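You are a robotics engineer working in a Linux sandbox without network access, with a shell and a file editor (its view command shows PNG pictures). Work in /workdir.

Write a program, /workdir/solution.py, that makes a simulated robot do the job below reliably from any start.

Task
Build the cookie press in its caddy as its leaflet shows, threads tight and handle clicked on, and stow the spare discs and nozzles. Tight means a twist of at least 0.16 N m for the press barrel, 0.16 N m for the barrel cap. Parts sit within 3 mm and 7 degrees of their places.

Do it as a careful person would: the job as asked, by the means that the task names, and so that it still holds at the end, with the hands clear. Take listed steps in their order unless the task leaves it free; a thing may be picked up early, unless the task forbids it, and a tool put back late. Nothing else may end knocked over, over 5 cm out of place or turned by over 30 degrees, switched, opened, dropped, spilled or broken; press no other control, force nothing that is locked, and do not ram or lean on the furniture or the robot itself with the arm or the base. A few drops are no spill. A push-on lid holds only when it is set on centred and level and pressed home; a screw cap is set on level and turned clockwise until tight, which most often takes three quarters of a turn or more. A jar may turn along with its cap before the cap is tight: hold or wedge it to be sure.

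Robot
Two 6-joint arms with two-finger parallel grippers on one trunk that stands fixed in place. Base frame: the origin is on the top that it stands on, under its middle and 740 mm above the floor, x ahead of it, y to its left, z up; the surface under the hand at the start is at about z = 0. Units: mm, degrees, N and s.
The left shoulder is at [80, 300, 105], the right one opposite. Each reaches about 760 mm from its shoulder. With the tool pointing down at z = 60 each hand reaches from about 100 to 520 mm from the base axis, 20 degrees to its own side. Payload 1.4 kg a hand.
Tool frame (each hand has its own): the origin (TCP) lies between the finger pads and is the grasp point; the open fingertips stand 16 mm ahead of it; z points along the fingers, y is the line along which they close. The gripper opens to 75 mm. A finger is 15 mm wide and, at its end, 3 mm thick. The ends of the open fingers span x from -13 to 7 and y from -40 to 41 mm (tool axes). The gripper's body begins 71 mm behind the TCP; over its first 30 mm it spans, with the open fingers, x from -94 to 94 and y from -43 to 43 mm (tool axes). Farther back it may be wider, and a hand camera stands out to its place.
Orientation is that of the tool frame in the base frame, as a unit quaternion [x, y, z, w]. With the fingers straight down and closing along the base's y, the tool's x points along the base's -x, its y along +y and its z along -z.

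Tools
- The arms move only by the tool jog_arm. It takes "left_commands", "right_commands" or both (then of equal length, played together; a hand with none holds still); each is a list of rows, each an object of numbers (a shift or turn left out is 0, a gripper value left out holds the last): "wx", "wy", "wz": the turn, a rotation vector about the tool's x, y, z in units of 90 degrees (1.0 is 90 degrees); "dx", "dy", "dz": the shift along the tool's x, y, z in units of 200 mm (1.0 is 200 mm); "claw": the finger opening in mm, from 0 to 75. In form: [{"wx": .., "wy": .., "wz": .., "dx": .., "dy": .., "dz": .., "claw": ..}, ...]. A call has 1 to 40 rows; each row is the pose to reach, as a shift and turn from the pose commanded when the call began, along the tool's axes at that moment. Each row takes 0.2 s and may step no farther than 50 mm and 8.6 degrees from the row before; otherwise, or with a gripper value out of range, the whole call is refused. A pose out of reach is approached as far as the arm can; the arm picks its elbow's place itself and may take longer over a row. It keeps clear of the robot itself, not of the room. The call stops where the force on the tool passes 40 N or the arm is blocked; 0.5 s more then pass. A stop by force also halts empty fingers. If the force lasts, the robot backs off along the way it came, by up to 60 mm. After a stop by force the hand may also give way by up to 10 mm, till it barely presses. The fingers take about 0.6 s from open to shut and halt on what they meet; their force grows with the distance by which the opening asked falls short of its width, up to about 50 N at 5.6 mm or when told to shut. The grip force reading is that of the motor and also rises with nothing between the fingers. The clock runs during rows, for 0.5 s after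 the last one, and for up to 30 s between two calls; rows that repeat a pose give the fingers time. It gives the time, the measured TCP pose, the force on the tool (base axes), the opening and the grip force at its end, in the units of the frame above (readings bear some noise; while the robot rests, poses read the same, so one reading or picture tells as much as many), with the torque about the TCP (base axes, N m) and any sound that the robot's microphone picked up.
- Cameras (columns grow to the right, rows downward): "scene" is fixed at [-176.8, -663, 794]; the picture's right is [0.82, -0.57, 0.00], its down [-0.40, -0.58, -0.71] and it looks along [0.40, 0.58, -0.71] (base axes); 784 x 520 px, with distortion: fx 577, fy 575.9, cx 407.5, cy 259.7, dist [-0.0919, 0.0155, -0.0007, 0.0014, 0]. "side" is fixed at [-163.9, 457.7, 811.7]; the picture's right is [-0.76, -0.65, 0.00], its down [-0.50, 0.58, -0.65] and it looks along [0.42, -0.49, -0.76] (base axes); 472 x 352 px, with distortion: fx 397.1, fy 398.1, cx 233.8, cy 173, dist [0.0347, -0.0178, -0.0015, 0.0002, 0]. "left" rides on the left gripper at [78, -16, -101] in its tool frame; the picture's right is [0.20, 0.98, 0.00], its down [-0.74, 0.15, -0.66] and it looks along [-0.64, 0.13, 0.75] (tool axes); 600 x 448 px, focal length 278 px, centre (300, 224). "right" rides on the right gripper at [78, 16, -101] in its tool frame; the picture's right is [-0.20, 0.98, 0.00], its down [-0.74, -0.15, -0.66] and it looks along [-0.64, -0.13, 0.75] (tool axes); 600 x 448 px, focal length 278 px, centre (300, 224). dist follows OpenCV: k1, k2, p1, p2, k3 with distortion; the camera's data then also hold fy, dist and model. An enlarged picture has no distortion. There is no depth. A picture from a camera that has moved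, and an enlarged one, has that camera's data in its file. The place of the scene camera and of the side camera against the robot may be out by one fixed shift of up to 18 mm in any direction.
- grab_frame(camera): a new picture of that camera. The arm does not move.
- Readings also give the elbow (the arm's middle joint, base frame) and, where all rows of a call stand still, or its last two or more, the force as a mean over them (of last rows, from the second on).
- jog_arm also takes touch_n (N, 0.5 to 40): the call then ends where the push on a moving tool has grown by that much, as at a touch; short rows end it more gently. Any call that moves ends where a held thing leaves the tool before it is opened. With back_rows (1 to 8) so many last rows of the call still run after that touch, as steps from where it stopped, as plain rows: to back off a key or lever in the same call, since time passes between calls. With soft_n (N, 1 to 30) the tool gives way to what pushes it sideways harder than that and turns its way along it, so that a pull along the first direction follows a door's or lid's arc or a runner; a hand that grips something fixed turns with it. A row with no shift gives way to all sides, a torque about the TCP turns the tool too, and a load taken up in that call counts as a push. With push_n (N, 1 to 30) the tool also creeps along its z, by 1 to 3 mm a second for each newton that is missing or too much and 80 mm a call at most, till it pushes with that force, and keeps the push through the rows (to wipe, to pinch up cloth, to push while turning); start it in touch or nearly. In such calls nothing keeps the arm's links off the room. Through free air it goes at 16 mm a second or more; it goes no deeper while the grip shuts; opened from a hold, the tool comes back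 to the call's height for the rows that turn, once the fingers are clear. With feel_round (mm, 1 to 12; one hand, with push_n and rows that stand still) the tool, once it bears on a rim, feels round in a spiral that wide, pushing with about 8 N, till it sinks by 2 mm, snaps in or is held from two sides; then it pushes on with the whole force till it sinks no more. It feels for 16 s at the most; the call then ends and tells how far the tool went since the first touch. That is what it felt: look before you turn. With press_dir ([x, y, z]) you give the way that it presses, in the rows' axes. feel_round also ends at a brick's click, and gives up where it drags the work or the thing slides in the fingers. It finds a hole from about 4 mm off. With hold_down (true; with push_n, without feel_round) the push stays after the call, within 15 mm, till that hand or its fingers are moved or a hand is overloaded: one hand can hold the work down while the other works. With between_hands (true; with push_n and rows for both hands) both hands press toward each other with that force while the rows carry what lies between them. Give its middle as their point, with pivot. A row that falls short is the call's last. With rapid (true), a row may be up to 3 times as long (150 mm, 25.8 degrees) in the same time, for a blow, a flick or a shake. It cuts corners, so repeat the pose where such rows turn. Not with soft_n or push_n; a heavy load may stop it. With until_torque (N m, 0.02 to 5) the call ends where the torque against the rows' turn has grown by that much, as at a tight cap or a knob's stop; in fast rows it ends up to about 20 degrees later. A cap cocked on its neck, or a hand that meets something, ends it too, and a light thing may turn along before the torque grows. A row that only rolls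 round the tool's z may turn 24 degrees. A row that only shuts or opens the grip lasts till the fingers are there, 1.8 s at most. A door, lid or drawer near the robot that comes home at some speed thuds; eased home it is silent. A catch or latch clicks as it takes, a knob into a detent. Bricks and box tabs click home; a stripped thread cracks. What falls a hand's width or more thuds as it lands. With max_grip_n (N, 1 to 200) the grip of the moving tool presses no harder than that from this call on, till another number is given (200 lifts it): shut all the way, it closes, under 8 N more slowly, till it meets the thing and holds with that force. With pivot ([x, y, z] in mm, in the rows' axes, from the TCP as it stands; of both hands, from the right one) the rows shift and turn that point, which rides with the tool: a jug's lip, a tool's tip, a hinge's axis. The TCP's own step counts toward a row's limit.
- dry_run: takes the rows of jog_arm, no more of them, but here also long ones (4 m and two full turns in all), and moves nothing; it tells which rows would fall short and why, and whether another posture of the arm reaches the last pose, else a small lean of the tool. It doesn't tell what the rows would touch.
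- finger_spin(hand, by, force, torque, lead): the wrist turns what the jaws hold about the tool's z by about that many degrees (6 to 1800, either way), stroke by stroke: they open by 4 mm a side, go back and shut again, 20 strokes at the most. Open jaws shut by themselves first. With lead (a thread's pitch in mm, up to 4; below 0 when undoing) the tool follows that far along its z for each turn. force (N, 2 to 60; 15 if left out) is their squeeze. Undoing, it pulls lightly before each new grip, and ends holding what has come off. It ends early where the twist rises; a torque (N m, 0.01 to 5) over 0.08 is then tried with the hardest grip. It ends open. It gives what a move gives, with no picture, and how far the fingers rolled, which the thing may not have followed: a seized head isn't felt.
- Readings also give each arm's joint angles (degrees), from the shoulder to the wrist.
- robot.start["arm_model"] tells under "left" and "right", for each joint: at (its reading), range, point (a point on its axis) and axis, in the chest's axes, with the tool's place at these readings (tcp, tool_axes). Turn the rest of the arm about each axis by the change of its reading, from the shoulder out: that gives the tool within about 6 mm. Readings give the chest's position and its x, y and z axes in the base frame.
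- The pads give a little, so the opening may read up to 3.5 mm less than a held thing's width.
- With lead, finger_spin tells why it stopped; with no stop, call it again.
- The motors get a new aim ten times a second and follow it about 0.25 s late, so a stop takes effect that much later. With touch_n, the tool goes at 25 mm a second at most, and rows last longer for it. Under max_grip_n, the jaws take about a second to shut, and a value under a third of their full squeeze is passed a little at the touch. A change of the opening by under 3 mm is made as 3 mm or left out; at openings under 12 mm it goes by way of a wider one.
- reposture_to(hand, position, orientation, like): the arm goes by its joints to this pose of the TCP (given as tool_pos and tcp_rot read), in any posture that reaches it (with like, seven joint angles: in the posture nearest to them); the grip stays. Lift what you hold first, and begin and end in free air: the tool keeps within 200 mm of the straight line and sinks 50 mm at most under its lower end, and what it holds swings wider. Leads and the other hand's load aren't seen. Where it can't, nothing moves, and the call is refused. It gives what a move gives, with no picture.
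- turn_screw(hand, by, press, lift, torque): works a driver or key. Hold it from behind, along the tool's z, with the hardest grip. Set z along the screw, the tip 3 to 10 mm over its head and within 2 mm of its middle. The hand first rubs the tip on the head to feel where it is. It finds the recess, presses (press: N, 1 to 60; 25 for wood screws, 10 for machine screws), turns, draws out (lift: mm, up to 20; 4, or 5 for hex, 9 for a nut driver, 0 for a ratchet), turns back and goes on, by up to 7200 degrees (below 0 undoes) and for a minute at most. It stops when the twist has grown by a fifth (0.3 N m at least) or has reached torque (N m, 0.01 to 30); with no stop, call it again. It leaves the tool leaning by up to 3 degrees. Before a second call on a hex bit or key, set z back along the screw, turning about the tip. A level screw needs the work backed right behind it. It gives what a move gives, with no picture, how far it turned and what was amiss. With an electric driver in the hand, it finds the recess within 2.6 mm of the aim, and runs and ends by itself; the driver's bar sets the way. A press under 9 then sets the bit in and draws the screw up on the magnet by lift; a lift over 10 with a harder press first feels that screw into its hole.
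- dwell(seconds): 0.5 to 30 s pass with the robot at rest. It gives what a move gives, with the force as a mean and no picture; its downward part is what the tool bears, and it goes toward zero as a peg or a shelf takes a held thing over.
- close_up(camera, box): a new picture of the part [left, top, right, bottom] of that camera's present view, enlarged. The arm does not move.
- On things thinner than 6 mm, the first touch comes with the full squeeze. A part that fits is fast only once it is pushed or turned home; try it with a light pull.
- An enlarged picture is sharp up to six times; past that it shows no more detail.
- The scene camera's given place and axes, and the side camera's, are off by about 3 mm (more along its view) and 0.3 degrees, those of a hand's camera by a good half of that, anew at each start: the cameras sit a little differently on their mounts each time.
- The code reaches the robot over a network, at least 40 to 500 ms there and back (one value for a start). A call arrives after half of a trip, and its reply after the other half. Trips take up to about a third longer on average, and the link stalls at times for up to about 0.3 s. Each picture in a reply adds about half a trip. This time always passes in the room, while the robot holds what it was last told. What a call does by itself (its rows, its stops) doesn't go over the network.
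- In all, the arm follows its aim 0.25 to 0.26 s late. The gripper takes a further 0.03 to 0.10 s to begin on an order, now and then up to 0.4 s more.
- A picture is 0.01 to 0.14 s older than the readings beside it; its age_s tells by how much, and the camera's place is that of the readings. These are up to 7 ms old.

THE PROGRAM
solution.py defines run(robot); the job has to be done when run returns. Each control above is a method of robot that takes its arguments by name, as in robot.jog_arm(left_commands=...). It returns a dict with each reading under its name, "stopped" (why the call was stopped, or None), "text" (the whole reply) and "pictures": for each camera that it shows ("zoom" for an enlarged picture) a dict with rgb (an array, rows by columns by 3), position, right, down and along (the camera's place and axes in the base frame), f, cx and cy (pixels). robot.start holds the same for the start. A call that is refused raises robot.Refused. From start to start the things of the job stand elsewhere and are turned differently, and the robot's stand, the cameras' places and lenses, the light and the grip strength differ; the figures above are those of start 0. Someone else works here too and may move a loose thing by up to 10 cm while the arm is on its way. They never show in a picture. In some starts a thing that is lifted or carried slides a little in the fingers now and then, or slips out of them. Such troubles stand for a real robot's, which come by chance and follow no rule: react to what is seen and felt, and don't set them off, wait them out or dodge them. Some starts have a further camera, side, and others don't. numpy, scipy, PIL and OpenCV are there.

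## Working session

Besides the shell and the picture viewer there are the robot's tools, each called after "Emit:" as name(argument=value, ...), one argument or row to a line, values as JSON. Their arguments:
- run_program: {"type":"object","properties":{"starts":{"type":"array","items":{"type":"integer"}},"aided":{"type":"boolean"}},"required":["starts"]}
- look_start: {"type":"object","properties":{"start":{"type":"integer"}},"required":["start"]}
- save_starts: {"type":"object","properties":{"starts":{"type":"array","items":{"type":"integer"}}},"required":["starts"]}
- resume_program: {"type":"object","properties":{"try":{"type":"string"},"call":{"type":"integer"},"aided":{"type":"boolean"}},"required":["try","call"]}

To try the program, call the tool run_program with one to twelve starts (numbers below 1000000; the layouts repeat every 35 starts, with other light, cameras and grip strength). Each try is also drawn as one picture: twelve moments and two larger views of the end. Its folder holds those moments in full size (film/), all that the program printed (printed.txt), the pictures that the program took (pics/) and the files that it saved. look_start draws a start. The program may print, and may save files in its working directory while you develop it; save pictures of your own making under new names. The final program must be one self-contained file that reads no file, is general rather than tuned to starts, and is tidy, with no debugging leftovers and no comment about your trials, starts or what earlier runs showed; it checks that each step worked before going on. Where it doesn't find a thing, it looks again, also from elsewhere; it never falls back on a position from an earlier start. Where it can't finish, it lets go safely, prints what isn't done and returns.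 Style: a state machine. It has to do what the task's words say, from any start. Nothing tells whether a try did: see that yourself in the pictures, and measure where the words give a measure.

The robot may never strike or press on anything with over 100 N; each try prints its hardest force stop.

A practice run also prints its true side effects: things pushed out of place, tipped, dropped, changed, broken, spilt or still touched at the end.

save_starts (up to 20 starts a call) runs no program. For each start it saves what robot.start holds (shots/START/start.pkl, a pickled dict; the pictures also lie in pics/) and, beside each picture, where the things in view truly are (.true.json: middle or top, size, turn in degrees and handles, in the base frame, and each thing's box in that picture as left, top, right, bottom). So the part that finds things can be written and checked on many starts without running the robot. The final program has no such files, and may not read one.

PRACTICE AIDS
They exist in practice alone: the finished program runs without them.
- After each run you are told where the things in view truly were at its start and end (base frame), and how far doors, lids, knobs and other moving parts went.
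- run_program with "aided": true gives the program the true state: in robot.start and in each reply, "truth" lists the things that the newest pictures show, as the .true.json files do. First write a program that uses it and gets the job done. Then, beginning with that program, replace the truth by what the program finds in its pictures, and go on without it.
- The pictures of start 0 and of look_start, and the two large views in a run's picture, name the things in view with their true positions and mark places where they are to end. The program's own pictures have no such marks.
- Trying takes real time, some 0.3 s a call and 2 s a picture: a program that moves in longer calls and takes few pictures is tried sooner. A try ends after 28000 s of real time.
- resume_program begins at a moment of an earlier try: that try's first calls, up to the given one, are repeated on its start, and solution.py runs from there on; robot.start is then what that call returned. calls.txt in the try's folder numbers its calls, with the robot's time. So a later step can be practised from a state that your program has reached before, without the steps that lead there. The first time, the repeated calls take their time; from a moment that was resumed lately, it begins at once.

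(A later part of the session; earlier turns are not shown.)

```bash
cd /workdir; cat src/h_job.py
```

```text
# ---------------------------------------------------------------- the job

class Step:
    """A part and its seat in the caddy's frame.

    The part first meets its mate mouth mm above the place where it comes to rest, and the
    finish, if there is one, takes it another sink mm down to the seat.
    """

    def __init__(self, name, seat, mouth, leans, finish=None, sink=0.0):
        self.name, self.seat, self.mouth, self.leans, self.finish, self.sink = name, seat, mouth, leans, finish, sink
        self.stowing = name == 'nozzle' or name in SLOTS
        self.play = 1.5 if finish == 'drop' else 2.8
        self.lift = sink + mouth + 20
        self.part, self.setbacks, self.misses, self.turned = None, 0, 0, 0.0
        self.loose = self.sought = False

    def needs_witness(self):
        """Whether the hand's own camera won't do: the part is too long for it, or has missed before."""
        return self.mouth > 100 or self.misses > 0

    def awkwardness(self, world, arm, thing, tool, grip):
        """What the finish adds to the cost of holding the part at its seat like that."""
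        if self.finish == 'screw':
            low, high = swing_range(world, arm, thing, tool, (tool @ invert(grip.pose))[:3, 3], loose_opening(grip))
            return 1500 / (high - low) if high - low >= 35 else np.inf
        if self.finish == 'press':
            return 3 * max(16 + arm.solve(tool)[3] - JOINT_HIGH[3], 0)
        return 0.0


class Swing:
    """The arc on which a hand screws a part on, and how many strokes running have met the torque."""

    def __init__(self, tool, centre, low, high):
        self.tool, self.centre, self.low, self.high, self.stops = tool, centre, low, high, 0

    def angle(self, tool):
        return twist_between(self.tool, tool)[5]

    def path(self, start, end, pace, rise):
        angles = np.linspace(start, end, 2 + int(abs(end - start) / pace))[1:]
        return swung(raised(self.tool, rise), self.centre, angles)


def leaflet_steps():
    return [
        *(Step(paint, shift(*at, 34) @ turn(X, 90), 14, (90, 90)) for paint, at in SLOTS.items()),
        *(Step('nozzle', shift(*at, DECK), 14, (-30, 50)) for at in PEGS),
        Step('ring', shift(z=DECK), 9, (-30, 50)),
        Step('red', shift(z=41), 5, (-30, 40), 'drop'),
        Step('barrel', shift(z=33), 4, (-15, 30), 'screw', 5.5),
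        Step('plunger', shift(z=43), 115, (0, 60)),
        Step('cap', shift(z=146), 51, (0, 50), 'screw', 6.0),
        Step('handle', shift(z=191.3), 11, (0, 50), 'press', 1.2),
    ]


class Job:
    """The state machine: each state is a method that returns the next state, or None at the end."""

    SETBACKS_PER_STEP = 12
    MOST_STATES = 900
    TIGHT_TORQUE = 0.35

    def __init__(self, robot):
        self.robot = robot
        self.arms = [Arm(robot, 'left', 1), Arm(robot, 'right', -1)]
        names = ['caddy', 'drainer', 'cap', 'ring', 'handle', 'barrel', 'plunger', *['nozzle'] * 4, *DRAINER_PLACES]
        self.world = World(self.arms, [Thing(name) for name in names])
        self.caddy, drainer = self.world.things[:2]
        for paint, place in DRAINER_PLACES.items():
            self.world.named(paint)[0].put(place, drainer)
        self.survey, self.calibration = Survey(self.world), Calibration(self.arms, self.caddy)
        self.steps = leaflet_steps()
        self.step, self.arm = self.steps[0], self.arms[0]
        self.thing = self.plan = self.place = self.site = self.tool = self.swing = None
        self.resume = self.wake

    def run(self, state):
        for _ in range(self.MOST_STATES):
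            trace('state', self, state)
            try:
                state = state()
            except (Setback, self.robot.Refused, ValueError, IndexError) as trouble:
                print(f'Setback: {trouble}')
                trace('trouble', trouble)
                self.step.setbacks += 1
                if isinstance(trouble, NoWay):
                    self.world.daring = min(self.world.daring + 3, 12)
                state = self.recover if self.step.setbacks < 1.5 * self.SETBACKS_PER_STEP else None
            if state is None:
                break
        for last_act in (self.lay_down, self.park):
            try:
                last_act()
            except (Setback, self.robot.Refused) as trouble:
                print(f'Setback: {trouble}')

    # ---- getting to know the table

    def wake(self):
        for arm in self.arms:
            arm.get_in_step()
            lifted = np.r_[arm.aim[0], max(arm.aim[1] - 32, REST[1]), arm.aim[2:]]
            arm.follow([lifted, np.r_[arm.aim[0], REST[1:]], REST])
        self.resume = self.find_caddy
        return self.find_caddy

    def find_caddy(self):
        ahead = self.survey.nearness([[290, y] for y in range(-300, 1, 50)], 300)
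        self.survey.search([self.caddy], ahead, 8, UNCALIBRATED)
        self.survey.views = []
        if not self.caddy.known:
            raise Setback('the caddy is not to be seen')
        self.calibration.forget_caddy()
        return self.calibrate

    def calibrate(self):
        """Learns each arm's errors by looking at the caddy from several postures."""
        caddy = self.caddy
        for arm in sorted(self.arms, key=lambda arm: -arm.side * caddy.middle[Y]):
            good = 0
            for _ in range(8):
                deck = carry(caddy.pose, grid(np.linspace(-140, 140, 6), [-45, 45], [DECK]))
                if good == 5 or not self.survey.lookouts[arm].face(deck):
                    break
                reach, turns = (50, range(-8, 9, 2)) if good < 2 else (15, (0,))
                view = arm.look(box_corners(caddy.shape, caddy.pose, reach))
                fit = relocate(caddy.shape, caddy.pose, view, [arm.fingers()], reach, turns, UNCALIBRATED)
                trace('calibrate', caddy, view, caddy.shape, fit)
                good += fit.match > 0.5 and self.calibration.update(arm, view, fit)
            if good < 2 and arm.side * caddy.middle[Y] > -200:
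                caddy.put(None)
                raise Setback('the caddy is not where it was seen')
        self.resume = self.take_stock
        return self.take_stock

    def take_stock(self):
        things = self.world.things
        around = np.exp(-((Survey.PLACES[:, Y] - self.caddy.middle[Y]) / 560) ** 4)
        self.survey.search([thing for thing in things if thing.local is None], around, 14)
        self.survey.chart([thing.middle for thing in things if thing.known], 5)
        self.resume = self.choose
        return self.choose

    def seek(self):
        """Looks for what is missing, first where it was last seen."""
        missing = [thing for thing in self.world.things if thing.local is None]
        last = [thing.last_seen for thing in missing if thing.last_seen is not None]
        needed = [self.caddy] + [thing.root for thing in self.world.named(self.step.name)]
        if last:
            self.survey.search(missing, self.survey.nearness(last, 130), 4)
        if not all(thing.known for thing in needed):
            self.survey.search(missing, self.survey.nearness([thing.middle for thing in self.world.things
                                                              if thing.known] + last, 300), 8)
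        if not all(thing.known for thing in needed):
            self.step.setbacks += 2
        for thing in missing:
            if thing.local is None:
                thing.put(*thing.last_place or [None])
        self.survey.chart()
        return self.choose

    # ---- taking a part

    def choose(self):
        """Picks the next step of the leaflet and plans the next move of its part."""
        if self.arm.load:
            return self.replan if self.caddy.known or self.step.setbacks >= self.SETBACKS_PER_STEP else self.seek
        left = [step for step in self.steps if not step.part
                and not (step.stowing and step.setbacks >= self.SETBACKS_PER_STEP)]
        if not left or left[0].setbacks >= self.SETBACKS_PER_STEP:
            return None
        if left[0] is not self.step:
            self.world.daring = 0.0
            for arm in self.arms:
                arm.troubles, arm.barred = [], []
        self.step = step = left[0]
        placed = [other.part for other in self.steps]
        things = [thing for thing in self.world.named(step.name) if thing not in placed and thing.known]
        if not things or not self.caddy.known or any(thing.stray for thing in self.world.things):
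            return self.seek
        goal = self.caddy.pose @ step.seat
        for self.thing in sorted(things, key=lambda thing: (thing.setbacks // 4, length(thing.pose[:3, 3] - goal[:3, 3]))):
            if self.thing.local is step.seat and not step.loose:
                return self.check
            self.plan = plan_transfer(self.world, self.thing, step, goal)
            if self.plan:
                self.arm = self.plan.arm
                return self.vet
        return self.review

    def vet(self):
        """Close to its own body the robot holds a hand back, so it is asked before the hand sets out."""
        arm, plan = self.arm, self.plan
        for stance in (plan.source, plan.target):
            for angles in arm.solve(raised(stance.place @ plan.grip.pose, stance.rise * np.array([0, 0.65, 1]))):
                if not arm.may_reach(angles, wide_opening(plan.grip)):
                    arm.barred.append(angles)
                    self.step.setbacks += 0.1
                    return self.choose
        return self.approach

    def review(self):
        """No way was found: looks anew at the part and at what stands round it."""
        thing = self.thing
        arm = max(self.arms, key=lambda arm: arm.side * thing.middle[Y])
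        corners = box_corners(thing.shape, thing.pose, 30)
        if not thing.base and self.survey.lookouts[arm].face(corners):
            view = arm.look(corners, 4)
            fit = relocate(thing.shape, thing.pose, view, self.world.scene([thing]), 25, (-6, 0, 6))
            trace('approach', thing, view, thing.shape, fit)
            if not thing.shown_by(fit, thing.pose):
                thing.lose()
                raise Setback(f'the {thing.name} part is not where it was')
            thing.put(levelled(fit.pose, thing.pose))
        self.survey.chart([thing.middle, (self.caddy.pose @ self.step.seat)[:3, 3]], 3)
        raise NoWay(f'there is no way to take the {thing.name} part to its place')

    def refit(self, base, arm, view, without=()):
        """Where a tray and its load are in the arm's view, or in a wider one; else the tray is given up for lost."""
        shape = self.world.whole(base, without)
        scene = self.world.scene([base]) + [(thing.shape, thing.pose) for thing in without]
        for wider in (False, True):
            view = arm.look(box_corners(shape, base.pose, 10)) if wider else view
            fit = relocate(shape, base.pose, view, scene, 14, (-3, 0, 3), (4, 4, 2, 0.6, 0.6, 1.5))
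            trace('refit', base, view, shape, fit)
            if base.shown_by(fit, base.pose):
                base.put(levelled(fit.pose, base.pose))
                return fit.pose
        base.lose()
        raise Setback(f'the {base.name} is not where it was')

    def approach(self):
        """Hovers over the part and sees where exactly it is."""
        arm, thing, grip, source = self.arm, self.thing, self.plan.grip, self.plan.source
        self.world.travel(arm, arm.solve(raised(source.place @ grip.pose, source.rise)), wide_opening(grip))
        view = arm.look(box_corners(thing.shape, source.place, 40 if thing.base else 22), 4)
        guess = source.place
        if thing.base:
            guess = invert(thing.base.pose) @ guess
            self.site = self.refit(thing.base, arm, view)
            guess = self.site @ guess
            fit = align(thing.shape, guess, [view], self.world.scene([thing]), guess, (1, 1, 0.7, 1, 1, 1))
        else:
            fit = relocate(thing.shape, guess, view, self.world.scene([thing]), 20, (-6, 0, 6))
        trace('approach', thing, view, thing.shape, fit)
        if not thing.shown_by(fit, guess):
            thing.lose()
            raise Setback(f'the {thing.name} part is not where it was')
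        self.place = thing.unspun(fit.pose, source.place)
        if not thing.base:
            thing.put(levelled(self.place @ invert(source.place) @ thing.pose, thing.pose), seer=arm)
        moved = twist_between(source.place, self.place)
        if max(length(moved[:3]), length(moved[3:])) > 9:
            self.step.setbacks += 0.5
            return self.choose
        on_ring = thing.base is self.caddy and self.step.finish == 'drop'
        return self.push_home if on_ring else self.grasp

    def push_home(self):
        """Feels for the top of a disc that lies askew on the ring, then pushes it into its recess by the rim."""
        arm, seat = self.arm, self.site @ self.step.seat
        tool, off = self.place @ self.plan.grip.pose, (self.place - seat)[:3, 3]
        self.tool = shift(*self.place[:3, 3] + [0, 0, 2] - carry(tool, [[0, 0, 16]])[0]) @ tool
        arm.set_jaws(0)
        arm.settle(raised(self.tool, 10))
        arm.glide(raised(self.tool, -5), 5)
        trace('down', self, 'felt')
        level, outward = raised(self.tool, max(self.height() - 1, -off[Z])), unit(off * [1, 1, 0])
        tip = np.abs(outward @ tool[:3, :2]) @ [6.8, 1.8]
        start, end = (shift(*outward * (radius + tip)) @ level for radius in (25, 16.5 - off @ outward))
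        arm.glide(raised(level, 9))
        arm.glide(raised(start, 9))
        arm.settle(start, 5, weights=(0.4, 0.4, 1.5, 0.5, 0.5, 0.5))
        trace('down', self, 'start')
        arm.glide(end, 1.5)
        trace('down', self, 'end')
        arm.glide(raised(start, 9), 5)
        arm.glide(raised(self.tool, self.plan.source.rise))
        arm.set_jaws(loose_opening(self.plan.grip))
        self.thing.put(self.step.seat, self.caddy)
        return self.check

    def holding(self):
        width = self.plan.grip.width
        return max(width - 5, 0.8) < self.arm.opening < width + 2.5

    def grasp(self):
        arm, thing, grip, rise = self.arm, self.thing, self.plan.grip, self.plan.source.rise
        self.tool = self.place @ grip.pose
        arm.settle(raised(self.tool, 0.8 * rise), within=1.5)
        arm.settle(raised(self.tool, 14))
        arm.settle(self.tool, 7)
        if length(twist_between(self.tool, arm.tool())[:3]) > 3.5:
            raise Setback(f'the fingers did not get round the {thing.name} part')
        arm.set_jaws(0, 6)
        trace('grasp', self)
        if not self.holding():
            arm.set_jaws(wide_opening(grip))
            if thing.base is self.caddy and not self.step.loose:
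                thing.put(self.step.seat, self.caddy)
            elif self.step.setbacks > 1:
                thing.lose()
            raise Setback(f'the {thing.name} part was not gripped')
        if self.step.loose and thing.local is self.step.seat:
< truncated lines 308-335 >
...lse)
                    return self.bring
        raise Setback(f'there is no place to put the {thing.name} part down')

    def has_slid(self):
        slid = twist_between(self.plan.grip.pose, invert(self.thing.local))
        return max(length(slid[:3]), length(slid[3:])) > 7

    def held(self):
        """The grip that the hand has on its part."""
        grip = self.plan.grip
        if not self.has_slid():
            return grip._replace(cost=0.0)
        pose = invert(self.thing.local)
        return grip._replace(pose=pose, lean=np.degrees(np.arctan2(-pose[Z, X], -pose[Z, Z])) if grip.width > 5 else grip.lean)

    def see_grip(self, views, leeway=(2.5, 0.7, 2.5, 0.7, 2.5, 0.7)):
        """Measures how the part sits between the fingers; tells whether the views showed that."""
        thing, tool, scene = self.thing, self.arm.tool(), self.world.scene([self.thing])
        fit = align(thing.shape, thing.pose, views, scene, thing.pose, leeway, tool[:3, :3])
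        trace('in hand', thing, views[-1], thing.shape, fit, scene=scene)
        if fit.match < 0.62:
            slid = slid_fit(thing.shape, thing.pose, tool @ shift(z=PAD), views, scene, leeway)
            trace('slid', thing, views[0], thing.shape, slid, scene=scene)
            fit = slid if slid.match > max(fit.match + 0.12, thing.kind.sure_match) else fit
        if fit.match > max(thing.kind.least_match, 0.35):
            thing.put(invert(tool) @ thing.unspun(fit.pose, thing.pose), self.arm)
        return fit.match > thing.kind.least_match

    def bring(self):
        """Carries the part over its place and looks at both."""
        arm, thing, plan, step = self.arm, self.thing, self.plan, self.step
        self.world.travel(arm, arm.solve(raised(plan.target.place @ plan.grip.pose, plan.target.rise)))
        if not self.holding():
            raise Setback(f'the {thing.name} part has left the hand')
        corners = box_corners(thing.shape, thing.pose, 12)
        if plan.final:
            self.site, self.place = self.caddy.pose, invert(self.caddy.pose) @ plan.target.place
            if step.needs_witness():
                return self.witness
            view = arm.look(np.vstack([corners, self.around_seat()]))
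            self.site = self.refit(self.caddy, arm, view)
            if not self.see_grip([view]):
                return self.witness
        else:
            self.see_grip([arm.look(corners)])
        return self.replan if self.has_slid() else self.insert if plan.final else self.set_down

    def witness(self):
        """The other hand looks from two sides at how the part hangs over its mate."""
        helper = next(arm for arm in self.arms if arm is not self.arm)
        mouth = raised(self.site @ self.step.seat, self.step.sink + self.step.mouth)[:3, 3]
        points, views = mouth + grid([-40, 40], [-40, 40], [-35, 55]), []
        for _ in range(2):
            if self.survey.lookouts[helper].face(points, [self.site[:3, Z]] + [view.eye - mouth for view in views]):
                views.append(helper.look(points))
                views[-1].move(self.site @ invert(self.refit(self.caddy, helper, views[-1])))
                self.caddy.put(self.site)
        self.world.travel(helper, REST)
        seen = bool(views) and self.see_grip(views, (4, 4, 3, 1.5, 2.5, 1.5))
        if not seen and self.step.misses > 1 and self.step.name not in DRAINER_PLACES:
            return self.abandon
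        return self.replan if self.has_slid() else self.insert

    def around_seat(self):
        """Points round the part's seat, down to the deck, for a camera to take in."""
        seat = self.step.seat[:3, 3]
        return carry(self.caddy.pose, grid(seat[X] + np.array([-55, 55]), seat[Y] + np.array([-55, 55]),
                                           [DECK, min(seat[Z] + self.step.mouth, 158)]))

    def height(self):
        return self.arm.tool()[Z, 3] - self.tool[Z, 3]

    def lower(self, height):
        """Lowers the part in stages to that height over its place; tells whether it got there untouched."""
        start = self.height()
        for aim in np.linspace(start, height, 2 + int(abs(start - height) / 16))[1:]:
            self.arm.glide(raised(self.tool, aim), 8)
            if self.height() > aim + 7:
                return False
        self.arm.settle(raised(self.tool, height), within=1.5)
        return True

    def set_down(self):
        self.tool = self.plan.target.place @ invert(self.thing.local)
        if self.lower(12):
            self.arm.glide(raised(self.tool, -4), 5)
        self.let_go(self.plan.target.place, None)
        return self.choose

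    def let_go(self, local, base):
        arm = self.arm
        arm.glide(raised(self.tool, max(self.height(), 0) - 1.5))
        arm.set_jaws(loose_opening(self.plan.grip))
        arm.load = None
        self.thing.put(local, base)
        arm.glide(raised(self.tool, self.plan.target.rise), 15)

    def insert(self):
        arm, thing, step = self.arm, self.thing, self.step
        mouth, step.turned, step.sought, arm.sounds = step.sink + step.mouth, 0.0, False, ''
        self.tool = self.site @ self.place @ invert(thing.local)
        if not self.lower(mouth + 8):
            return self.miss
        if not step.needs_witness():
            self.site = self.refit(self.caddy, arm, arm.look(self.around_seat()))
        aside = 1.3 * np.sqrt(max(step.misses - 1, 0)) * turn(Z, 137.5 * step.misses)[:3, X]
        self.tool = shift(*aside) @ self.site @ self.place @ invert(thing.local)
        arm.settle(raised(self.tool, mouth + 3), 5)
        for aim in [*np.arange(mouth - 10, step.sink, -13), step.sink - 5]:
            limit = max(aim + 6, step.sink + 4) + 8 * (step.finish == 'drop')
            arm.glide(raised(self.tool, aim), 5 if aim > mouth - 12 else 8)
            trace('down', self, aim)
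            for push, radius in ((10, 3.5), (3.5, 5)):
                if self.height() > limit:
                    self.jiggle(aim, push, radius)
            if self.height() > limit:
                return self.miss
        if step.finish == 'drop':
            arm.settle(raised(self.tool, self.height() + 1.5), 5, within=0.5)
        return self.fasten if step.sink else self.release

    def jiggle(self, aim, push, radius):
        """Stirs a part that has caught on its mate's rim, and makes up for how far the soft joints let it drift."""
        arm, caught = self.arm, self.height()
        arm.stir(raised(self.tool, max(aim - 3, caught - push)), radius)
        arm.glide(raised(self.tool, max(aim - 3, caught - 10)))
        trace('down', self, 'stirred')
        if self.height() > caught - 2:
            arm.goal = arm.solve(shift(*(arm.tool() - self.tool)[:2, 3]) @ arm.tool(arm.goal))

    def miss(self):
        """The part has stopped short. It may have slid in the fingers and be home; else it is lifted off again."""
        arm, thing, step = self.arm, self.thing, self.step
        arm.glide(raised(self.tool, self.height() - 2))
        if step.finish == 'screw':
            self.see_grip([arm.look(box_corners(thing.shape, thing.pose, 30))])
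            off = twist_between(self.site @ self.place, thing.pose)
            if self.has_slid() and length(off[:2]) < 4 and off[Z] < step.sink + 4 and length(off[3:5]) < 4:
                self.tool = raised(arm.tool(), -step.sink)
                return self.fasten
        step.misses += 1
        arm.glide(raised(self.tool, max(self.plan.target.rise, self.height() + 15)), 10)
        raise Setback(f'the {thing.name} part did not go in')

    def fasten(self):
        """From here on the part counts as sitting on its mate, and is not lifted any more."""
        self.arm.load, self.step.loose = None, True
        self.thing.put(self.step.seat, self.caddy)
        return self.press if self.step.finish == 'press' else self.start_screwing

    def start_screwing(self):
        arm = self.arm
        self.swing = Swing(self.tool, self.site[:3, 3], *swing_range(self.world, arm, self.thing, self.tool, self.site[:3, 3],
                                                                     loose_opening(self.plan.grip)))
        arm.send([arm.solve(raised(self.tool, self.thread_left() - 7))] * 2)
        return self.stroke

    def thread_left(self):
        """About how far the part still has to sink."""
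        return self.step.sink * max(1 - self.step.turned / 750, 0)

    def stroke(self):
        """Turns the part clockwise, as far as the wrist goes or until the torque is met."""
        arm, step, swing = self.arm, self.step, self.swing
        start = swing.angle(arm.tool())
        path = swing.path(start, swing.low, 2 if swing.stops else 4, self.thread_left() - 7)
        ran = arm.send(arm.within_limits(arm.solve(path)), until_torque=self.TIGHT_TORQUE)
        turned = start - swing.angle(arm.tool())
        trace('stroke', self, start, start - turned, step.turned)
        if not ran and 'torque' not in str(arm.reading['stopped']):
            raise Setback(f'the {step.name} could not be turned')
        swing.stops = 0 if ran else 1 if turned > 12 else swing.stops + 1
        step.turned += turned
        if step.turned > 2000:
            step.setbacks = self.SETBACKS_PER_STEP
            raise Setback(f'the {step.name} does not get tight')
        return self.swing_back

    def swing_back(self):
        """Lets go and swings back for a new grip. The thread is tight once a fresh stroke met the torque at once."""
        arm, swing, tight = self.arm, self.swing, self.swing.stops > 1
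        if not arm.in_step:
            arm.get_in_step()
        start = swing.angle(arm.tool())
        arm.goal = arm.aim
        arm.glide(swing.path(start, start, 1, self.thread_left())[-1])
        arm.set_jaws(loose_opening(self.plan.grip))
        path = arm.solve(swing.path(start, 0 if tight else swing.high, 6, self.thread_left()))
        if not arm.send(arm.within_limits([*path, path[-1]])):
            raise Setback(f'the hand met something as it swung round the {self.step.name}')
        arm.goal = arm.aim
        if tight:
            self.step.loose = False
            arm.glide(raised(self.tool, self.plan.target.rise), 15)
            return self.check
        arm.set_jaws(0, 6)
        if not self.holding():
            raise Setback(f'the {self.step.name} was not gripped again')
        return self.stroke

    def press(self):
        """Pushes the handle down, harder and harder, until it clicks."""
        arm, step = self.arm, self.step
        touching = arm.solve(raised(self.tool, self.height() - 1))
        for force in range(6, 34, 3):
            if 'snap' in arm.sounds or not arm.send([arm.within_limits(touching + arm.lead_for([0, 0, -force]))] * 4):
                break
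            trace('down', self, force)
        step.loose = 'snap' not in arm.sounds
        if not arm.in_step:
            arm.get_in_step()
        arm.follow([touching])
        self.let_go(step.seat, self.caddy)
        if step.loose:
            raise Setback('the handle did not click')
        return self.check

    def release(self):
        self.let_go(self.step.seat, self.caddy)
        return self.check

    def check(self):
        """Looks whether the part sits where it should, from elsewhere too while there is doubt."""
        arm, thing, step, astray = self.arm, self.thing, self.step, None
        lookout = self.survey.lookouts[arm]
        for look in range(3):
            corners = box_corners(thing.shape, thing.pose, 5)
            points = np.vstack([self.around_seat(), corners])
            if (look or not lookout.faces(points, thing.pose[:3, Z])) and not lookout.face(points, [thing.pose[:3, Z]]):
                break
            view = arm.look(points)
            site = self.refit(self.caddy, arm, view, [thing])
            view.move(self.caddy.pose @ invert(site))
            seat, scene = thing.pose, self.world.scene([thing])
            fit = align(thing.shape, seat, [view], scene, seat, (2, 2, 3, 3, 3, 3))
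            if fit.match < 0.6:
                perched = relocate(thing.shape, raised(seat, 1.5), view, scene, 10, leeway=(4, 4, 1, 3, 3, 3))
                fit = perched if perched.match > fit.match + 0.05 else fit
            trace('check', thing, view, thing.shape, fit, seat=seat)
            if thing.shown_by(fit, seat):
                off = length(np.cross((fit.pose - seat)[:3, 3], unit(seat[:3, 3] - view.eye)))
                if off < step.play and angle_between(fit.pose[:3, Z], seat[:3, Z]) < 2 * step.play:
                    step.part = thing
                    return self.choose
                astray = invert(self.caddy.pose) @ fit.pose
        if astray is not None:
            thing.put(astray, self.caddy)
        elif step.sought:
            print(f'The {thing.name} part went in by feel and lies nowhere else, but is hard to see.')
            step.part = thing
            return self.choose
        else:
            thing.lose()
            step.sought = True
        raise Setback(f'the {thing.name} part is not in its place')

    # ---- trouble and the end

    def recover(self):
        """Notes whether the hand still holds its part, and gets it clear."""
        for arm in self.arms:
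            if not arm.in_step:
                arm.get_in_step()
        arm = self.arm
        arm.troubles = arm.troubles[-8:] + [arm.angles]
        if self.thing:
            self.thing.setbacks += 1
        if arm.load and not self.holding():
            arm.load.lose()
            arm.load = None
        if self.plan and not arm.load and 0.8 < arm.opening < loose_opening(self.plan.grip) - 3:
            arm.set_jaws(loose_opening(self.plan.grip))
        tool = arm.tool()
        for rise in (50, 30, 15):
            if tool[Z, 3] < 200 and joint_room(arm.solve(raised(tool, rise))) > 1:
                arm.goal = arm.aim
                arm.glide(raised(tool, rise))
                break
        return self.resume

    def lay_down(self):
        """Lowers a part that is still in the hand until it touches, and lets go of it."""
        arm, thing = self.arm, self.arm.load
        if thing:
            arm.get_in_step()
            tool, drop = arm.tool(), carry(thing.pose, thing.kind.skin)[:, Z].min()
            path = arm.solve(raised(tool, -np.arange(0, max(drop, 0) + 5, 5)))
            arm.send(path[joint_room(path) > 0], touch_n=6)
            arm.get_in_step()
            arm.set_jaws(loose_opening(self.plan.grip))
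            thing.put(thing.pose)
            arm.load = None
            arm.glide(tool)

    def park(self):
        for arm in self.arms:
            self.world.travel(arm, REST)

    def report(self):
        undone = [step.name for step in self.steps if not step.part]
        print('Not done: ' + ', '.join(undone) if undone else 'The press is built and the spare parts are stowed.')


def run(robot):
    job = Job(robot)
    job.run(job.wake)
    job.report()
```

```bash
cd /workdir; sed -n 300,342p src/h_job.py; cat src/c_shapes.py
```

```text
        if not self.holding():
            arm.set_jaws(wide_opening(grip))
            if thing.base is self.caddy and not self.step.loose:
                thing.put(self.step.seat, self.caddy)
            elif self.step.setbacks > 1:
                thing.lose()
            raise Setback(f'the {thing.name} part was not gripped')
        if self.step.loose and thing.local is self.step.seat:
            self.site = self.place
            return self.fasten
        planned = invert(grip.pose)
        thing.put(nudge(planned, twist_between(planned, invert(arm.tool()) @ self.place) * [1, 0, 1, 0, 1, 0]), arm)
        arm.load = thing
        arm.glide(raised(self.tool, rise), 15)
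        return self.bring

    # ---- bringing it to its place

    def replan(self):
        """Plans anew for the grip that the hand now has."""
        thing, step = self.thing, self.step
        if step.setbacks >= self.SETBACKS_PER_STEP:
            return self.abandon
        plan = plan_transfer(self.world, thing, step, self.caddy.pose @ step.seat, self.held())
        if plan is None:
            return self.abandon
        self.plan = plan
        return self.bring

    def abandon(self):
        """Chooses any free place on the table for the part in the hand."""
        thing, held = self.thing, self.held()
        for drop in (0, 5, 12, 25):
            for pose in stops_for(self.world, thing, thing.pose):
                for stance in stances(self.world, self.arm, thing, raised(pose, drop), {0: held}, loose_opening, 40).values():
                    self.plan = self.plan._replace(grip=held, target=stance, final=False)
                    return self.bring
        raise Setback(f'there is no place to put the {thing.name} part down')

    def has_slid(self):
        slid = twist_between(self.plan.grip.pose, invert(self.thing.local))
        return max(length(slid[:3]), length(slid[3:])) > 7

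# ---------------------------------------------------------------- the parts

SLOTS = {'green': (-118, 24), 'blue': (-64, 24), 'yellow': (-118, -20), 'purple': (-64, -20)}
PEGS = [(x, y) for x in (66, 114) for y in (24, -22)]
HOLDERS = {'green': (30, 50), 'blue': (-30, 5), 'yellow': (30, 5), 'purple': (-30, 50)}
PEDESTAL = (0, -45)
DRAINER_PLACES = {'red': shift(*PEDESTAL, 18), **{paint: shift(*at, 26) @ turn(X, 90) for paint, at in HOLDERS.items()}}
DECK = 14.0


def plate(shape, half_x, half_y, top, rounding, paint):
    inner = rectangle(half_x - rounding, half_y - rounding, top - rounding)
    for start, end in zip(inner, np.roll(inner, 1, 0)):
        shape.cone(start, end, (rounding, rounding), 8.0)
    lips = [rectangle(half_x - rounding + c, half_y - rounding + c, top - rounding + s)
            for c, s, _ in polygon(rounding, 0, 16)[:5]]
    shape.solid(np.vstack(lips + [rectangle(half_x, half_y, 1)]), paint)
    shape.block(0, top, half=(half_x, half_y))


def socket(shape, at, outer, inner, bottom, top, chamfer, paint):
    rim, foot = rectangle(*outer, top, *at), rectangle(*outer, bottom, *at)
    throat = rectangle(*inner, top - chamfer, *at)
    for loop in (rim, foot, throat):
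        shape.loop(loop)
    for start, end in zip(rim, foot):
        shape.line(start, end)
    mouth = rectangle(inner[0] + chamfer, inner[1] + chamfer, top, *at)
    shape.walls([rim, foot, throat, mouth, rectangle(*inner, bottom, *at)], paint)
    shape.block(bottom, top, half=outer, at=at)


def caddy_shape():
    shape = Shape()
    plate(shape, 150, 50, DECK, 3, 'teal')
    for paint, at in SLOTS.items():
        socket(shape, at, (23.3, 5.45), (20.15, 2.35), DECK, 28, 1.5, paint)
    pocket = [hexagon(31.1, 23), hexagon(31.1, DECK), hexagon(26.4, 21), hexagon(26.4, DECK)]
    for loop in pocket:
        shape.loop(loop, 5.0)
    shape.walls(pocket + [hexagon(28.4, 23)], 'teal')
    shape.block(DECK, 23, 35)
    for x, y in PEGS:
        shape.lathe([(7.4, DECK), (7.4, 26), (5.4, 28)], 'teal', (0, 1), x, y)
        shape.block(DECK, 28, 7.4, at=(x, y))
    return shape


def drainer_shape():
    shape = Shape()
    plate(shape, 62, 75, 6, 2, 'slate')
    for at in HOLDERS.values():
        socket(shape, at, (23.5, 5.5), (21.5, 3.5), 6, 21.5, 0.1, 'slate')
    shape.block(6, 16, 14, at=PEDESTAL)
    return shape


def disc_shape(paint):
    """The red disc is seen lying flat, where the bevel of its rim takes a little off its outline."""
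    shape, bevel = Shape(), 0.3 if paint == 'red' else 0.0
    shape.lathe([(20 - bevel, bevel - 2), (20 - bevel, 2 - bevel)], paint)
    shape.block(-2, 2, 20)
    return shape


def nozzle_shape():
    shape = Shape()
    shape.lathe([(11, 0), (11, 16), (3.5, 40)], 'grey', (0, 2))
    shape.circle(2.55, 40)
    for bottom, top, radius in ((0, 20, 11), (20, 30, 8.5), (30, 40, 5.5)):
        shape.block(bottom, top, radius)
    return shape


def ring_shape():
    shape = Shape()
    foot, shoulder = hexagon(26, 0), hexagon(26, 19)
    for loop in (foot, shoulder):
        shape.loop(loop, 4.0)
    for start, end in zip(foot, shoulder):
        shape.line(start, end, 4.0)
    shape.solid(np.vstack([foot, shoulder]), 'black')
    shape.lathe([(23.5, 19), (23.5, 28)], 'black')
    shape.block(0, 19, 28)
    shape.block(19, 28, 23.5)
    return shape


def barrel_shape():
    shape = Shape()
    shape.lathe([(27.5, 0), (27.5, 14)], 'steel')
    shape.lathe([(21.5, 14), (21.5, 125)], 'steel')
    shape.circle(18.5, 125)
    shape.block(0, 14, 27.5)
    shape.block(14, 125, 21.5)
    return shape


def plunger_shape():
    shape = Shape()
    shape.lathe([(17, 0), (17, 8)], 'white')
    shape.lathe([(4.95, 8), (4.95, 158.5), (3.45, 160)], 'steel')
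    shape.block(0, 8, 17)
    shape.block(8, 160, 5)
    return shape


def cap_shape():
    shape = Shape()
    shape.lathe([(26.5, 0), (26.5, 18)], 'black')
    shape.block(0, 18, 26.5)
    return shape


def handle_shape():
    shape = Shape()
    shape.lathe([(9.8, 0), (9.8, 16)], 'red', (0,))
    shape.lathe([(18, 16)] + [(14.5 + c, 23.5 + s) for c, s, _ in polygon(3.5, 0, 12)[:4]], 'red', (0, 1, 2, 3))
    shape.block(0, 16, 9.8)
    shape.block(16, 27, 18)
    return shape


def stand_shape():
    """The plates under the arms and the foot of the mast between them."""
    shape = Shape()
    for y in (300, -300):
        shape.solid(np.vstack([rectangle(42, 106, z, 60, y) for z in (0, 4)]), 'slate')
    shape.solid(np.vstack([polygon(52, 0, 12), polygon(52, 90, 12), polygon(32, 400, 12) - [105, 0, 0]]), 'slate')
    return shape


def fingers_shape(opening):
    shape = Shape()
    sections = ((16, -6.5, 0, 1.8), (-8.6, -24.2, 0, 5.8), (-48.9, -61.5, 2.6, 21.6))
    for side in (1, -1):
        loops = [np.array([[7, inner, z], [7, outer, z], [back, outer, z], [back, inner, z]]) * [1, side, 1]
                 + [0, side * opening / 2, 0] for z, back, inner, outer in sections]
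        shape.loop(loops[0], 1.5)
        for near, far, step in zip(loops, loops[1:], (2.0, 6.0)):
            shape.solid(np.vstack([near, far]), 'black')
            for start, end in zip(near, far):
                shape.line(start, end, step)
    shape.solid(np.vstack([rectangle(50, 25 + opening / 2, z, -43) for z in (-56, -100)]), 'black')
    return shape
```

```bash
cd /workdir; cat src/g_sight.py; cat src/f_plan.py
```

```text
# ---------------------------------------------------------------- looking about

RESTING = (12, 12, 1.5, 0.5, 0.5, 10)
UNCALIBRATED = (15, 15, 15, 4, 4, 5)
PEERING = 12.0


def relocate(shape, pose, view, scene, reach=20.0, turns=(0,), leeway=RESTING):
    """Fits a thing that should rest about at that pose."""
    middle, count = carry(pose, [shape.middle])[0], 1 if shape.reach > 90 else 4
    starts = [found for angle in turns for found in slide(shape, swung(pose, middle, angle), view, scene, reach, count)]
    fits = []
    for best in peaks(np.array([score for score, _ in starts]), np.array([start[:3, 3] for _, start in starts]), 2, count):
        start = starts[best][1]
        ray = carry(start, [shape.middle])[0] - view.eye
        if ray[Z] < -0.3 * length(ray):
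            start = shift(*ray * (pose[Z, 3] - start[Z, 3]) / ray[Z]) @ start
        fits.append(align(shape, start, [view], scene, raised(start, pose[Z, 3] - start[Z, 3]), leeway))
    return max(fits, key=lambda fit: fit.match)


def slid_fit(shape, pose, pads, views, scene, leeway):
    """The best fit of a held thing that may have swung round the pads and slid between them."""
    def pinched(tried):
        return shape.distance(carry(invert(tried), [pads[:3, 3]]))[0] < 5

    def shown(tried):
        return len(outline(shape, tried, views[0], scene)[0])

    poses = [pads @ turn(Y, angle) @ invert(pads) @ pose @ shift(z=along)
             for angle, along in grid(np.arange(-84, 85, 6), np.arange(-72, 73, 12))]
    enough = 0.45 * shown(pose)
    starts = [slide(shape, tried, views[0], scene, 10)[0] for tried in poses if pinched(tried) and shown(tried) > enough]
    fits = [Fit(pose, 0.0, None)]
    for _, start in sorted(starts, key=lambda found: -found[0])[:5]:
        prior = shift(*-pads[:3, Y] * ((start - pose)[:3, 3] @ pads[:3, Y])) @ start
        fits.append(align(shape, start, views, scene, prior, np.maximum(leeway, (8, 0, 8, 0, 8, 0)), pads[:3, :3]))
    return max(fits, key=lambda fit: fit.match * pinched(fit.pose))


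def levelled(seen, rest):
    """The rest pose, moved over the table to where the thing is seen."""
    spin = (seen[:3, :3] @ rest[:3, :3].T)[:2, :2]
    pose = turn(Z, np.degrees(np.arctan2(spin[1, 0] - spin[0, 1], np.trace(spin)))) @ rest
    pose[:2, 3] = seen[:2, 3]
    return pose


def aslant(sights, axis):
    """1 for sights at 45 degrees to the axis; 0 for those along it or across it."""
    return np.abs(np.sin(2 * np.radians(angle_between(sights, axis))))


class Lookout:
    """Postures from which an arm's camera can look at the table."""

    def __init__(self, world, arm):
        self.world, self.arm, self.visited = world, arm, []
        angles = world.random.uniform([-115, -45, 45, 35, 40, -100], [115, 50, 140, 83, 140, 100], (14000, 6))
        tools = chain(arm.side, angles)[:, 5]
        self.angles = angles[(tools[:, Z, 3] > 110) & (tools[:, Z, 3] < 400) & (tools[:, Z, Z] < -0.35)]
        self.view = Overview(arm.picture, arm.lens, [(fingers_shape(PEERING), np.eye(4))], np.zeros((0, 3)), np.zeros(0))

    def sharpness(self, points, angles=None):
        """For each posture and point: 0 if the point is out of sight, and nearer 1 the better it is seen."""
        angles = self.angles if angles is None else angles
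        if len(angles) > 200:
            return np.vstack([self.sharpness(points, some) for some in np.array_split(angles, len(angles) // 150)])
        tools = self.arm.tool(angles)
        pixels = self.view.project(carry(invert(tools), points))
        sight = points - (tools @ self.arm.lens)[:, None, :3, 3]
        steep = -sight[..., Z] / length(sight)
        shown = self.view.holds(pixels, 25) & self.view.shows(pixels)
        return (shown * np.clip(2.5 * steep - 0.4, 0, 1) * np.minimum(300 / length(sight), 1)).astype(np.float32)

    def novelty(self):
        """Nearer 1 the more a posture differs from those visited lately."""
        visited = np.reshape(self.visited[-8:], (-1, 6))
        return length((self.angles[:, None] - visited) * [1, 1, 1, 1, 1, 0.5]).min(1, initial=70) / 70

    def go(self, merit):
        """Moves to the best posture that can be reached; tells whether there was one."""
        arm, world = self.arm, self.world
        merit = merit - 1e-4 * merit.max() * length((self.angles - arm.angles) * World.JOINT_LEVERS)
        for batch in np.array_split(np.argsort(-merit), len(merit) // 200)[:15]:
            batch = batch[merit[batch] > 0]
            if not len(batch):
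                break
            for best in batch[world.clearance(arm, self.angles[batch], 75, world.obstacles()) > 12][:3]:
                try:
                    world.travel(arm, self.angles[best], None if arm.load else PEERING)
                except NoWay:
                    continue
                self.visited.append(self.angles[best])
                return True
        return False

    def sights(self, points, angles):
        return unit((self.arm.tool(angles) @ self.arm.lens)[..., :3, 3] - points.mean(0))

    def faces(self, points, axis):
        """Whether the camera has a good view of the points already, aslant to the axis."""
        angles = self.arm.angles[None]
        return self.sharpness(points, angles).mean() > 0.3 and aslant(self.sights(points, angles), axis)[0] > 0.45

    def face(self, points, axes=()):
        """Moves to a new view of the points, aslant to the axes and past an arm that holds something."""
        merit, sights = self.sharpness(points).mean(1) * self.novelty(), self.sights(points, self.angles)
        for axis in axes:
            merit *= 0.1 + aslant(sights, axis)
        for other in self.world.arms:
            if other.load and other is not self.arm:
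                balls = other.body(other.links(other.angles), other.opening) - points.mean(0)
                beside = np.sqrt(np.maximum(length(balls) ** 2 - np.maximum(sights @ balls.T, 0) ** 2, 0))
                merit *= np.clip((beside - other.spheres[:, 4])[:, other.spheres[:, 4] > 10].min(1) / 25, 0.02, 1)
        return self.go(merit)


class Survey:
    """Looks over the table with the hands' cameras, to find things and to chart what else stands there."""

    PLACES = grid(np.arange(-20, 660, 35.0), np.arange(-900, 720, 35.0), [0.0])

    def __init__(self, world):
        self.world, self.views, self.stand = world, [], [(stand_shape(), np.eye(4))]
        self.lookouts = {arm: Lookout(world, arm) for arm in world.arms}

    def overview(self, arm):
        picture, pose = arm.photo()
        balls, radii = [], []
        for other in self.world.arms:
            big = (other.spheres[:, 4] > 10) & ((other.spheres[:, 0] < 5) | (other is not arm))
            balls.append(other.body(other.links(other.angles), other.opening)[big])
            radii.append(other.spheres[big, 4] + 5)
        hand = [arm.fingers()] + [(thing.shape, thing.pose) for thing in self.world.riders(arm)]
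        return Overview(picture, pose, hand, np.vstack(balls), np.concatenate(radii))

    def tour(self, places, interest, stops):
        """Goes to the lookouts that show most of the places of interest, and yields each arm and its view."""
        prospects = {arm: np.minimum(lookout.sharpness(places), 0.6) for arm, lookout in self.lookouts.items()}
        seen = np.zeros(len(places))
        for _ in range(stops):
            gains = {arm: np.maximum(prospect - seen, 0) @ interest * np.minimum(2 * self.lookouts[arm].novelty(), 1)
                     for arm, prospect in prospects.items()}
            able = (arm for arm in sorted(gains, key=lambda arm: -gains[arm].max())
                    if gains[arm].max() > 0.012 * interest.sum() and self.lookouts[arm].go(gains[arm]))
            arm = next(able, None)
            if arm is None:
                return
            view = self.overview(arm)
            yield arm, view
            sharp = self.lookouts[arm].sharpness(places, arm.angles[None])[0]
            seen = np.maximum(seen, sharp * view.shows(view.project(places)))

    def nearness(self, points, reach, places=PLACES):
        return np.exp(-(length(places[:, None, :2] - np.array(points)[:, :2]).min(1) / reach) ** 2)

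    def search(self, wanted, interest, stops, leeway=RESTING):
        for arm, view in self.tour(self.PLACES, interest, stops):
            self.views.append(view)
            for name in dict.fromkeys(thing.name for thing in wanted if not thing.known):
                self.spot(arm, view, [thing for thing in wanted if thing.name == name and not thing.known], leeway)
            view.slopes.clear()
            if all(thing.known for thing in wanted):
                return

    def spot(self, arm, view, missing, leeway):
        """Looks closely at the likeliest places for missing things of one kind."""
        world, kind, shape = self.world, missing[0].kind, self.world.whole(missing[0])
        view.explain(world.shapes() + self.stand)
        pitch = np.clip(np.median(shape.high - shape.low) / 10, 3, 10)
        table = grid(np.arange(-50, 660, pitch), np.arange(-950, 750, pitch), [0.0])
        table[:, Z] = world.ground(table)
        near_solid, candidates = grown(view.solid, 3), []
        for rest in kind.rests:
            middles = table + [0, 0, carry(rest, [shape.middle])[0, Z]]
            pixels = view.project(middles)
            spots = table[view.shows(pixels) & view.pick(near_solid, pixels) & (length(middles - view.eye) < 620)]
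            period = 360 / len(kind.spins) if rest is kind.rests[0] else 360
            scores, poses = view.sweep(shape, rest, spots, np.arange(0, period, np.clip(800 / shape.reach, 6, 20)))
            candidates += [(scores[best], poses[best], period) for best in peaks(scores, spots, 0.5 * shape.reach + 15, 5)
                           if scores[best] > np.interp(shape.reach, [30, 100], [0.25, 0.13])]
        for score, guess, period in sorted(candidates, key=lambda found: -found[0])[:len(missing) + 1]:
            middle = carry(guess, [shape.middle])[0]
            if not missing or any(length(thing.middle - middle) < 28 for thing in world.things if thing.standing):
                continue
            close = arm.look(box_corners(shape, guess, 15 + 0.15 * shape.reach), 4)
            fit = max((relocate(shape, swung(guess, middle, angle), close, world.scene(), 10 + 0.1 * shape.reach,
                                (-5, 0, 5) if period > 15 else (0,), leeway) for angle in np.arange(0, period, 180)), key=lambda fit: fit.match)
            trace('spot', missing[0], close, shape, fit, score=score)
            if fit.match > kind.sure_match:
                missing.pop().put(levelled(fit.pose, guess))

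    def chart(self, near=(), stops=0):
        """Brings the furniture up to date, and looks again at what is in doubt near some points."""
        world = self.world
        for view in self.views:
            view.explain(world.shapes() + self.stand)
            world.furniture.carve(view)
        self.views = []
        world.furniture.build([(thing.shape, thing.pose) for thing in world.things if thing.standing])
        if stops:
            doubts = world.furniture.doubts()
            doubts = doubts[np.argsort(-self.nearness(near, 110, doubts))[:2400:3]]
            self.views = [view for _, view in self.tour(doubts, self.nearness(near, 110, doubts), stops)]
            self.chart()


class Calibration:
    """A Kalman filter over both arms' errors and the caddy's place, fed with views of the caddy."""

    def __init__(self, arms, caddy):
        self.arms, self.caddy = arms, caddy
        self.spread = np.diag(np.r_[ERROR_SPREAD, ERROR_SPREAD, 20, 20, 5] ** 2)

    def forget_caddy(self):
        self.spread[-3:] = self.spread[:, -3:] = 0
        self.spread[-3:, -3:] = np.diag([60, 60, 20]) ** 2

    def update(self, arm, view, fit):
        in_camera = invert(view.pose) @ fit.pose
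        size = len(ERROR_GUESS)
        first = size * self.arms.index(arm)
        used = np.r_[first:first + size, -3:0]

        def caddy_pose(step):
            return nudge(self.caddy.pose, np.r_[step[-3:-1], 0, 0, 0, step[-1]])

        def miss(step):
            return twist_between(caddy_pose(step), arm.tool(errors=arm.errors + step[first:first + size]) @ arm.lens @ in_camera)

        step = np.zeros(len(self.spread))
        for _ in range(2):
            now, slopes = miss(step), np.zeros((6, len(step)))
            slopes[:, used] = np.transpose([(miss(step + 0.01 * way) - now) * 100 for way in np.eye(len(step))[used]])
            by_joints = slopes[:, first:first + 6] * [0.1, 0.04, 0.04, 0.08, 0.1, 0.1]
            noise = 4 * fit.spread + by_joints @ by_joints.T + np.diag([0.3, 0.3, 0.3, 0.05, 0.05, 0.05]) ** 2
            weight = invert(slopes @ self.spread @ slopes.T + noise)
            surprise = slopes @ step - now
            gain = self.spread @ slopes.T @ weight
            step = gain @ surprise
        if surprise @ weight @ surprise > 40:
            return False
        self.spread = self.spread - gain @ slopes @ self.spread
        self.caddy.put(caddy_pose(step))
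        for other, change in zip(self.arms, step[:-3].reshape(2, -1)):
            other.errors = other.errors + change
        return True


# ---------------------------------------------------------------- planning a transfer

Stance = namedtuple('Stance', 'cost place rise')
Transfer = namedtuple('Transfer', 'cost arm grip source target final')


def wide_opening(grip):
    return min(max(grip.width + 24, 40 if grip.width > 5 else 26), 75)


def loose_opening(grip):
    return grip.width + 11


def raised(pose, rise):
    return shift(z=rise) @ pose


def swung(pose, centre, angle):
    """The pose, turned about the vertical through a point."""
    return shift(*centre) @ turn(Z, angle) @ shift(*-centre) @ pose


def likenesses(thing, pose):
    """The poses in which the thing looks and sits the same."""
    poses = pose @ turn(Z, thing.kind.spins)
    return np.concatenate([poses, poses @ FLIP]) if thing.kind.shape.low[Z] < 0 else poses


def stances(world, arm, thing, pose, grips, opening, lift):
    """For each numbered grip the best way to hold the thing at that pose, coming and going straight down and up."""
    places = likenesses(thing, pose)
    obstacles = world.obstacles([thing]) + [(thing.shape, pose)]
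    top = carry(pose, thing.kind.skin)[:, Z].max()
    found = {}
    for number, grip in grips.items():
        tools = places @ grip.pose
        rises = np.maximum(top + 16 - carry(tools, [[-6.5, 0, 16], [7, 0, 16]])[..., Z].min(1), lift)
        angles = arm.solve(raised(tools[:, None], rises[:, None] * [0, 0.3, 0.65, 1]))
        room = joint_room(angles).min(1)
        slant = angle_between(tools[:, :3, Z], np.array([0, 0, -1]))
        for barred in arm.barred:
            room[length(angles - barred).min(1) < 3] = 0
        able = np.flatnonzero((room > 2) & (slant < 75) & (np.ptp(angles, axis=1).max(1) < 70))
        if not len(able):
            continue
        able = able[::1 + int(len(able) / (17 + 10 * world.daring))]
        gap = world.clearance(arm, angles[able].reshape(-1, 6), opening(grip), obstacles).reshape(-1, 4)
        if grip.width < 5:
            gap[:, 0] = np.minimum(gap[:, 0], world.room(arm, angles[able, 0], grip.width, obstacles[:-1]))
        cost = (4 * np.maximum(7 - room[able], 0) + 5 * np.maximum(3 - gap[:, 0], 0) + 0.5 * np.maximum(12 - gap[:, 3], 0)
                + 0.15 * slant[able] + np.abs(angles[able, 0] - [0, 10, 0, 0, 90, 0]) @ [0.03, 0.12, 0, 0, 0.1, 0.04])
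        for trouble in arm.troubles:
            cost += 30 * np.exp(-(length(angles[able] - trouble).min(1) / 20) ** 2)
        cost[gap.min(1) < 0] = np.inf
        if np.isfinite(cost.min()):
            best = able[cost.argmin()]
            found[number] = Stance(cost.min(), places[best], rises[best])
    return found


def swing_range(world, arm, thing, tool, centre, opening):
    """How far the hand can swing either way about the vertical through the centre."""
    turns = np.arange(-100, 101, 5)
    angles = arm.solve(swung(tool, centre, turns))
    free = joint_room(angles) > 4
    free[free] = world.clearance(arm, angles[free], opening, world.obstacles([thing])) > 0 if free.any() else []
    return turns[(turns < 0) & ~free].max(initial=-105) + 5, turns[(turns > 0) & ~free].min(initial=105) - 5


def free_spots(world, thing, near):
    """Open places on the table, those on the way between the near points first."""
    others = world.obstacles([thing])
    ys = [pose[Y, 3] for _, pose in world.obstacles()]
    spots = grid(np.arange(130, 480, 35.0), np.arange(min(ys) - 40, max(ys) + 40, 35.0), [8.0])
    gap = np.min([world.furniture.distance(spots + [0, 0, 25]) - 25]
                 + [shape.distance(carry(invert(pose), spots)) for shape, pose in others], 0) - thing.shape.high[X]
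    reach = np.min([np.abs(length(spots[:, :2] - [60, arm.side * 300]) - 300) for arm in world.arms], 0)
    cost = sum(length(spots - point) for point in near) + 5 * np.maximum(80 - gap, 0) + reach
    return spots[gap > 30][np.argsort(cost[gap > 30])]


def stops_for(world, thing, goal):
    """Poses on the table where the thing could be set down on its way: upright first, then lying too."""
    spots = free_spots(world, thing, [thing.middle, goal[:3, 3]])
    upright, *lying = thing.kind.rests
    for spot in spots[:12]:
        yield shift(*spot[:2]) @ upright
    for number, spot in enumerate(spots[:90:2]):
        for rest in [upright] + lying:
            pose = turn(Z, 137.0 * number) @ rest
            pose = shift(*spot[:2] - carry(pose, [thing.shape.middle])[0, :2]) @ pose
            skin = carry(pose, thing.kind.skin)
            if all(shape.distance(carry(invert(at), skin)).min() > 25 for shape, at in world.obstacles([thing])):
                yield pose


def plan_transfer(world, thing, step, goal, held=None):
    """The next move of the thing: to its goal, or to a stop where it can be taken anew.

    For a thing in a hand, held is the grip that the hand has on it.
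    """
    grips = dict(enumerate(thing.kind.grips + ([held] if held else [])))

    def holds(pose, some, opening, rise):
        return {(arm, number): stance for arm in world.arms
                for number, stance in stances(world, arm, thing, pose, some, opening, rise).items()}

    if held:
        sources = {(thing.base, len(grips) - 1): Stance(0.0, thing.pose, 0.0)}
    else:
        sources = holds(thing.pose, grips, wide_opening, max(step.lift, 40) if thing.root.name == 'caddy' else 40)
    fitting = {number: grip for number, grip in grips.items() if step.leans[0] <= grip.lean <= step.leans[1]}
    onward = {}
    for (arm, number), stance in holds(goal, fitting, loose_opening, step.lift).items():
        grip = grips[number]
        cost = stance.cost + grip.cost + step.awkwardness(world, arm, thing, stance.place @ grip.pose, grip)
        if np.isfinite(cost):
            onward[arm, number] = cost, stance, True
    stops, poses, best, patience = [], stops_for(world, thing, goal), None, 8
    while sources and onward and patience:
        for stop in stops + stops:
            rest = min([stance.cost + onward[hold][0] for hold, stance in stop.items()
                        if hold in onward and grips[hold[1]] is not held], default=np.inf)
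            for hold, stance in stop.items():
                cost = stance.cost + grips[hold[1]].cost + 50 + rest
                if cost < onward.get(hold, [np.inf])[0]:
                    onward[hold] = cost, stance, False
        best = min((Transfer(stance.cost + onward[hold][0] + 20 * (thing.seer not in (None, hold[0])), hold[0],
                             grips[hold[1]], stance, *onward[hold][1:])
                    for hold, stance in sources.items() if hold in onward), key=lambda plan: plan.cost, default=None)
        pose = next(poses, None)
        if pose is None or (best and best.final and best.cost < 90):
            break
        stops.append(holds(pose, grips, wide_opening, 40))
        patience -= best is not None
    return best
```

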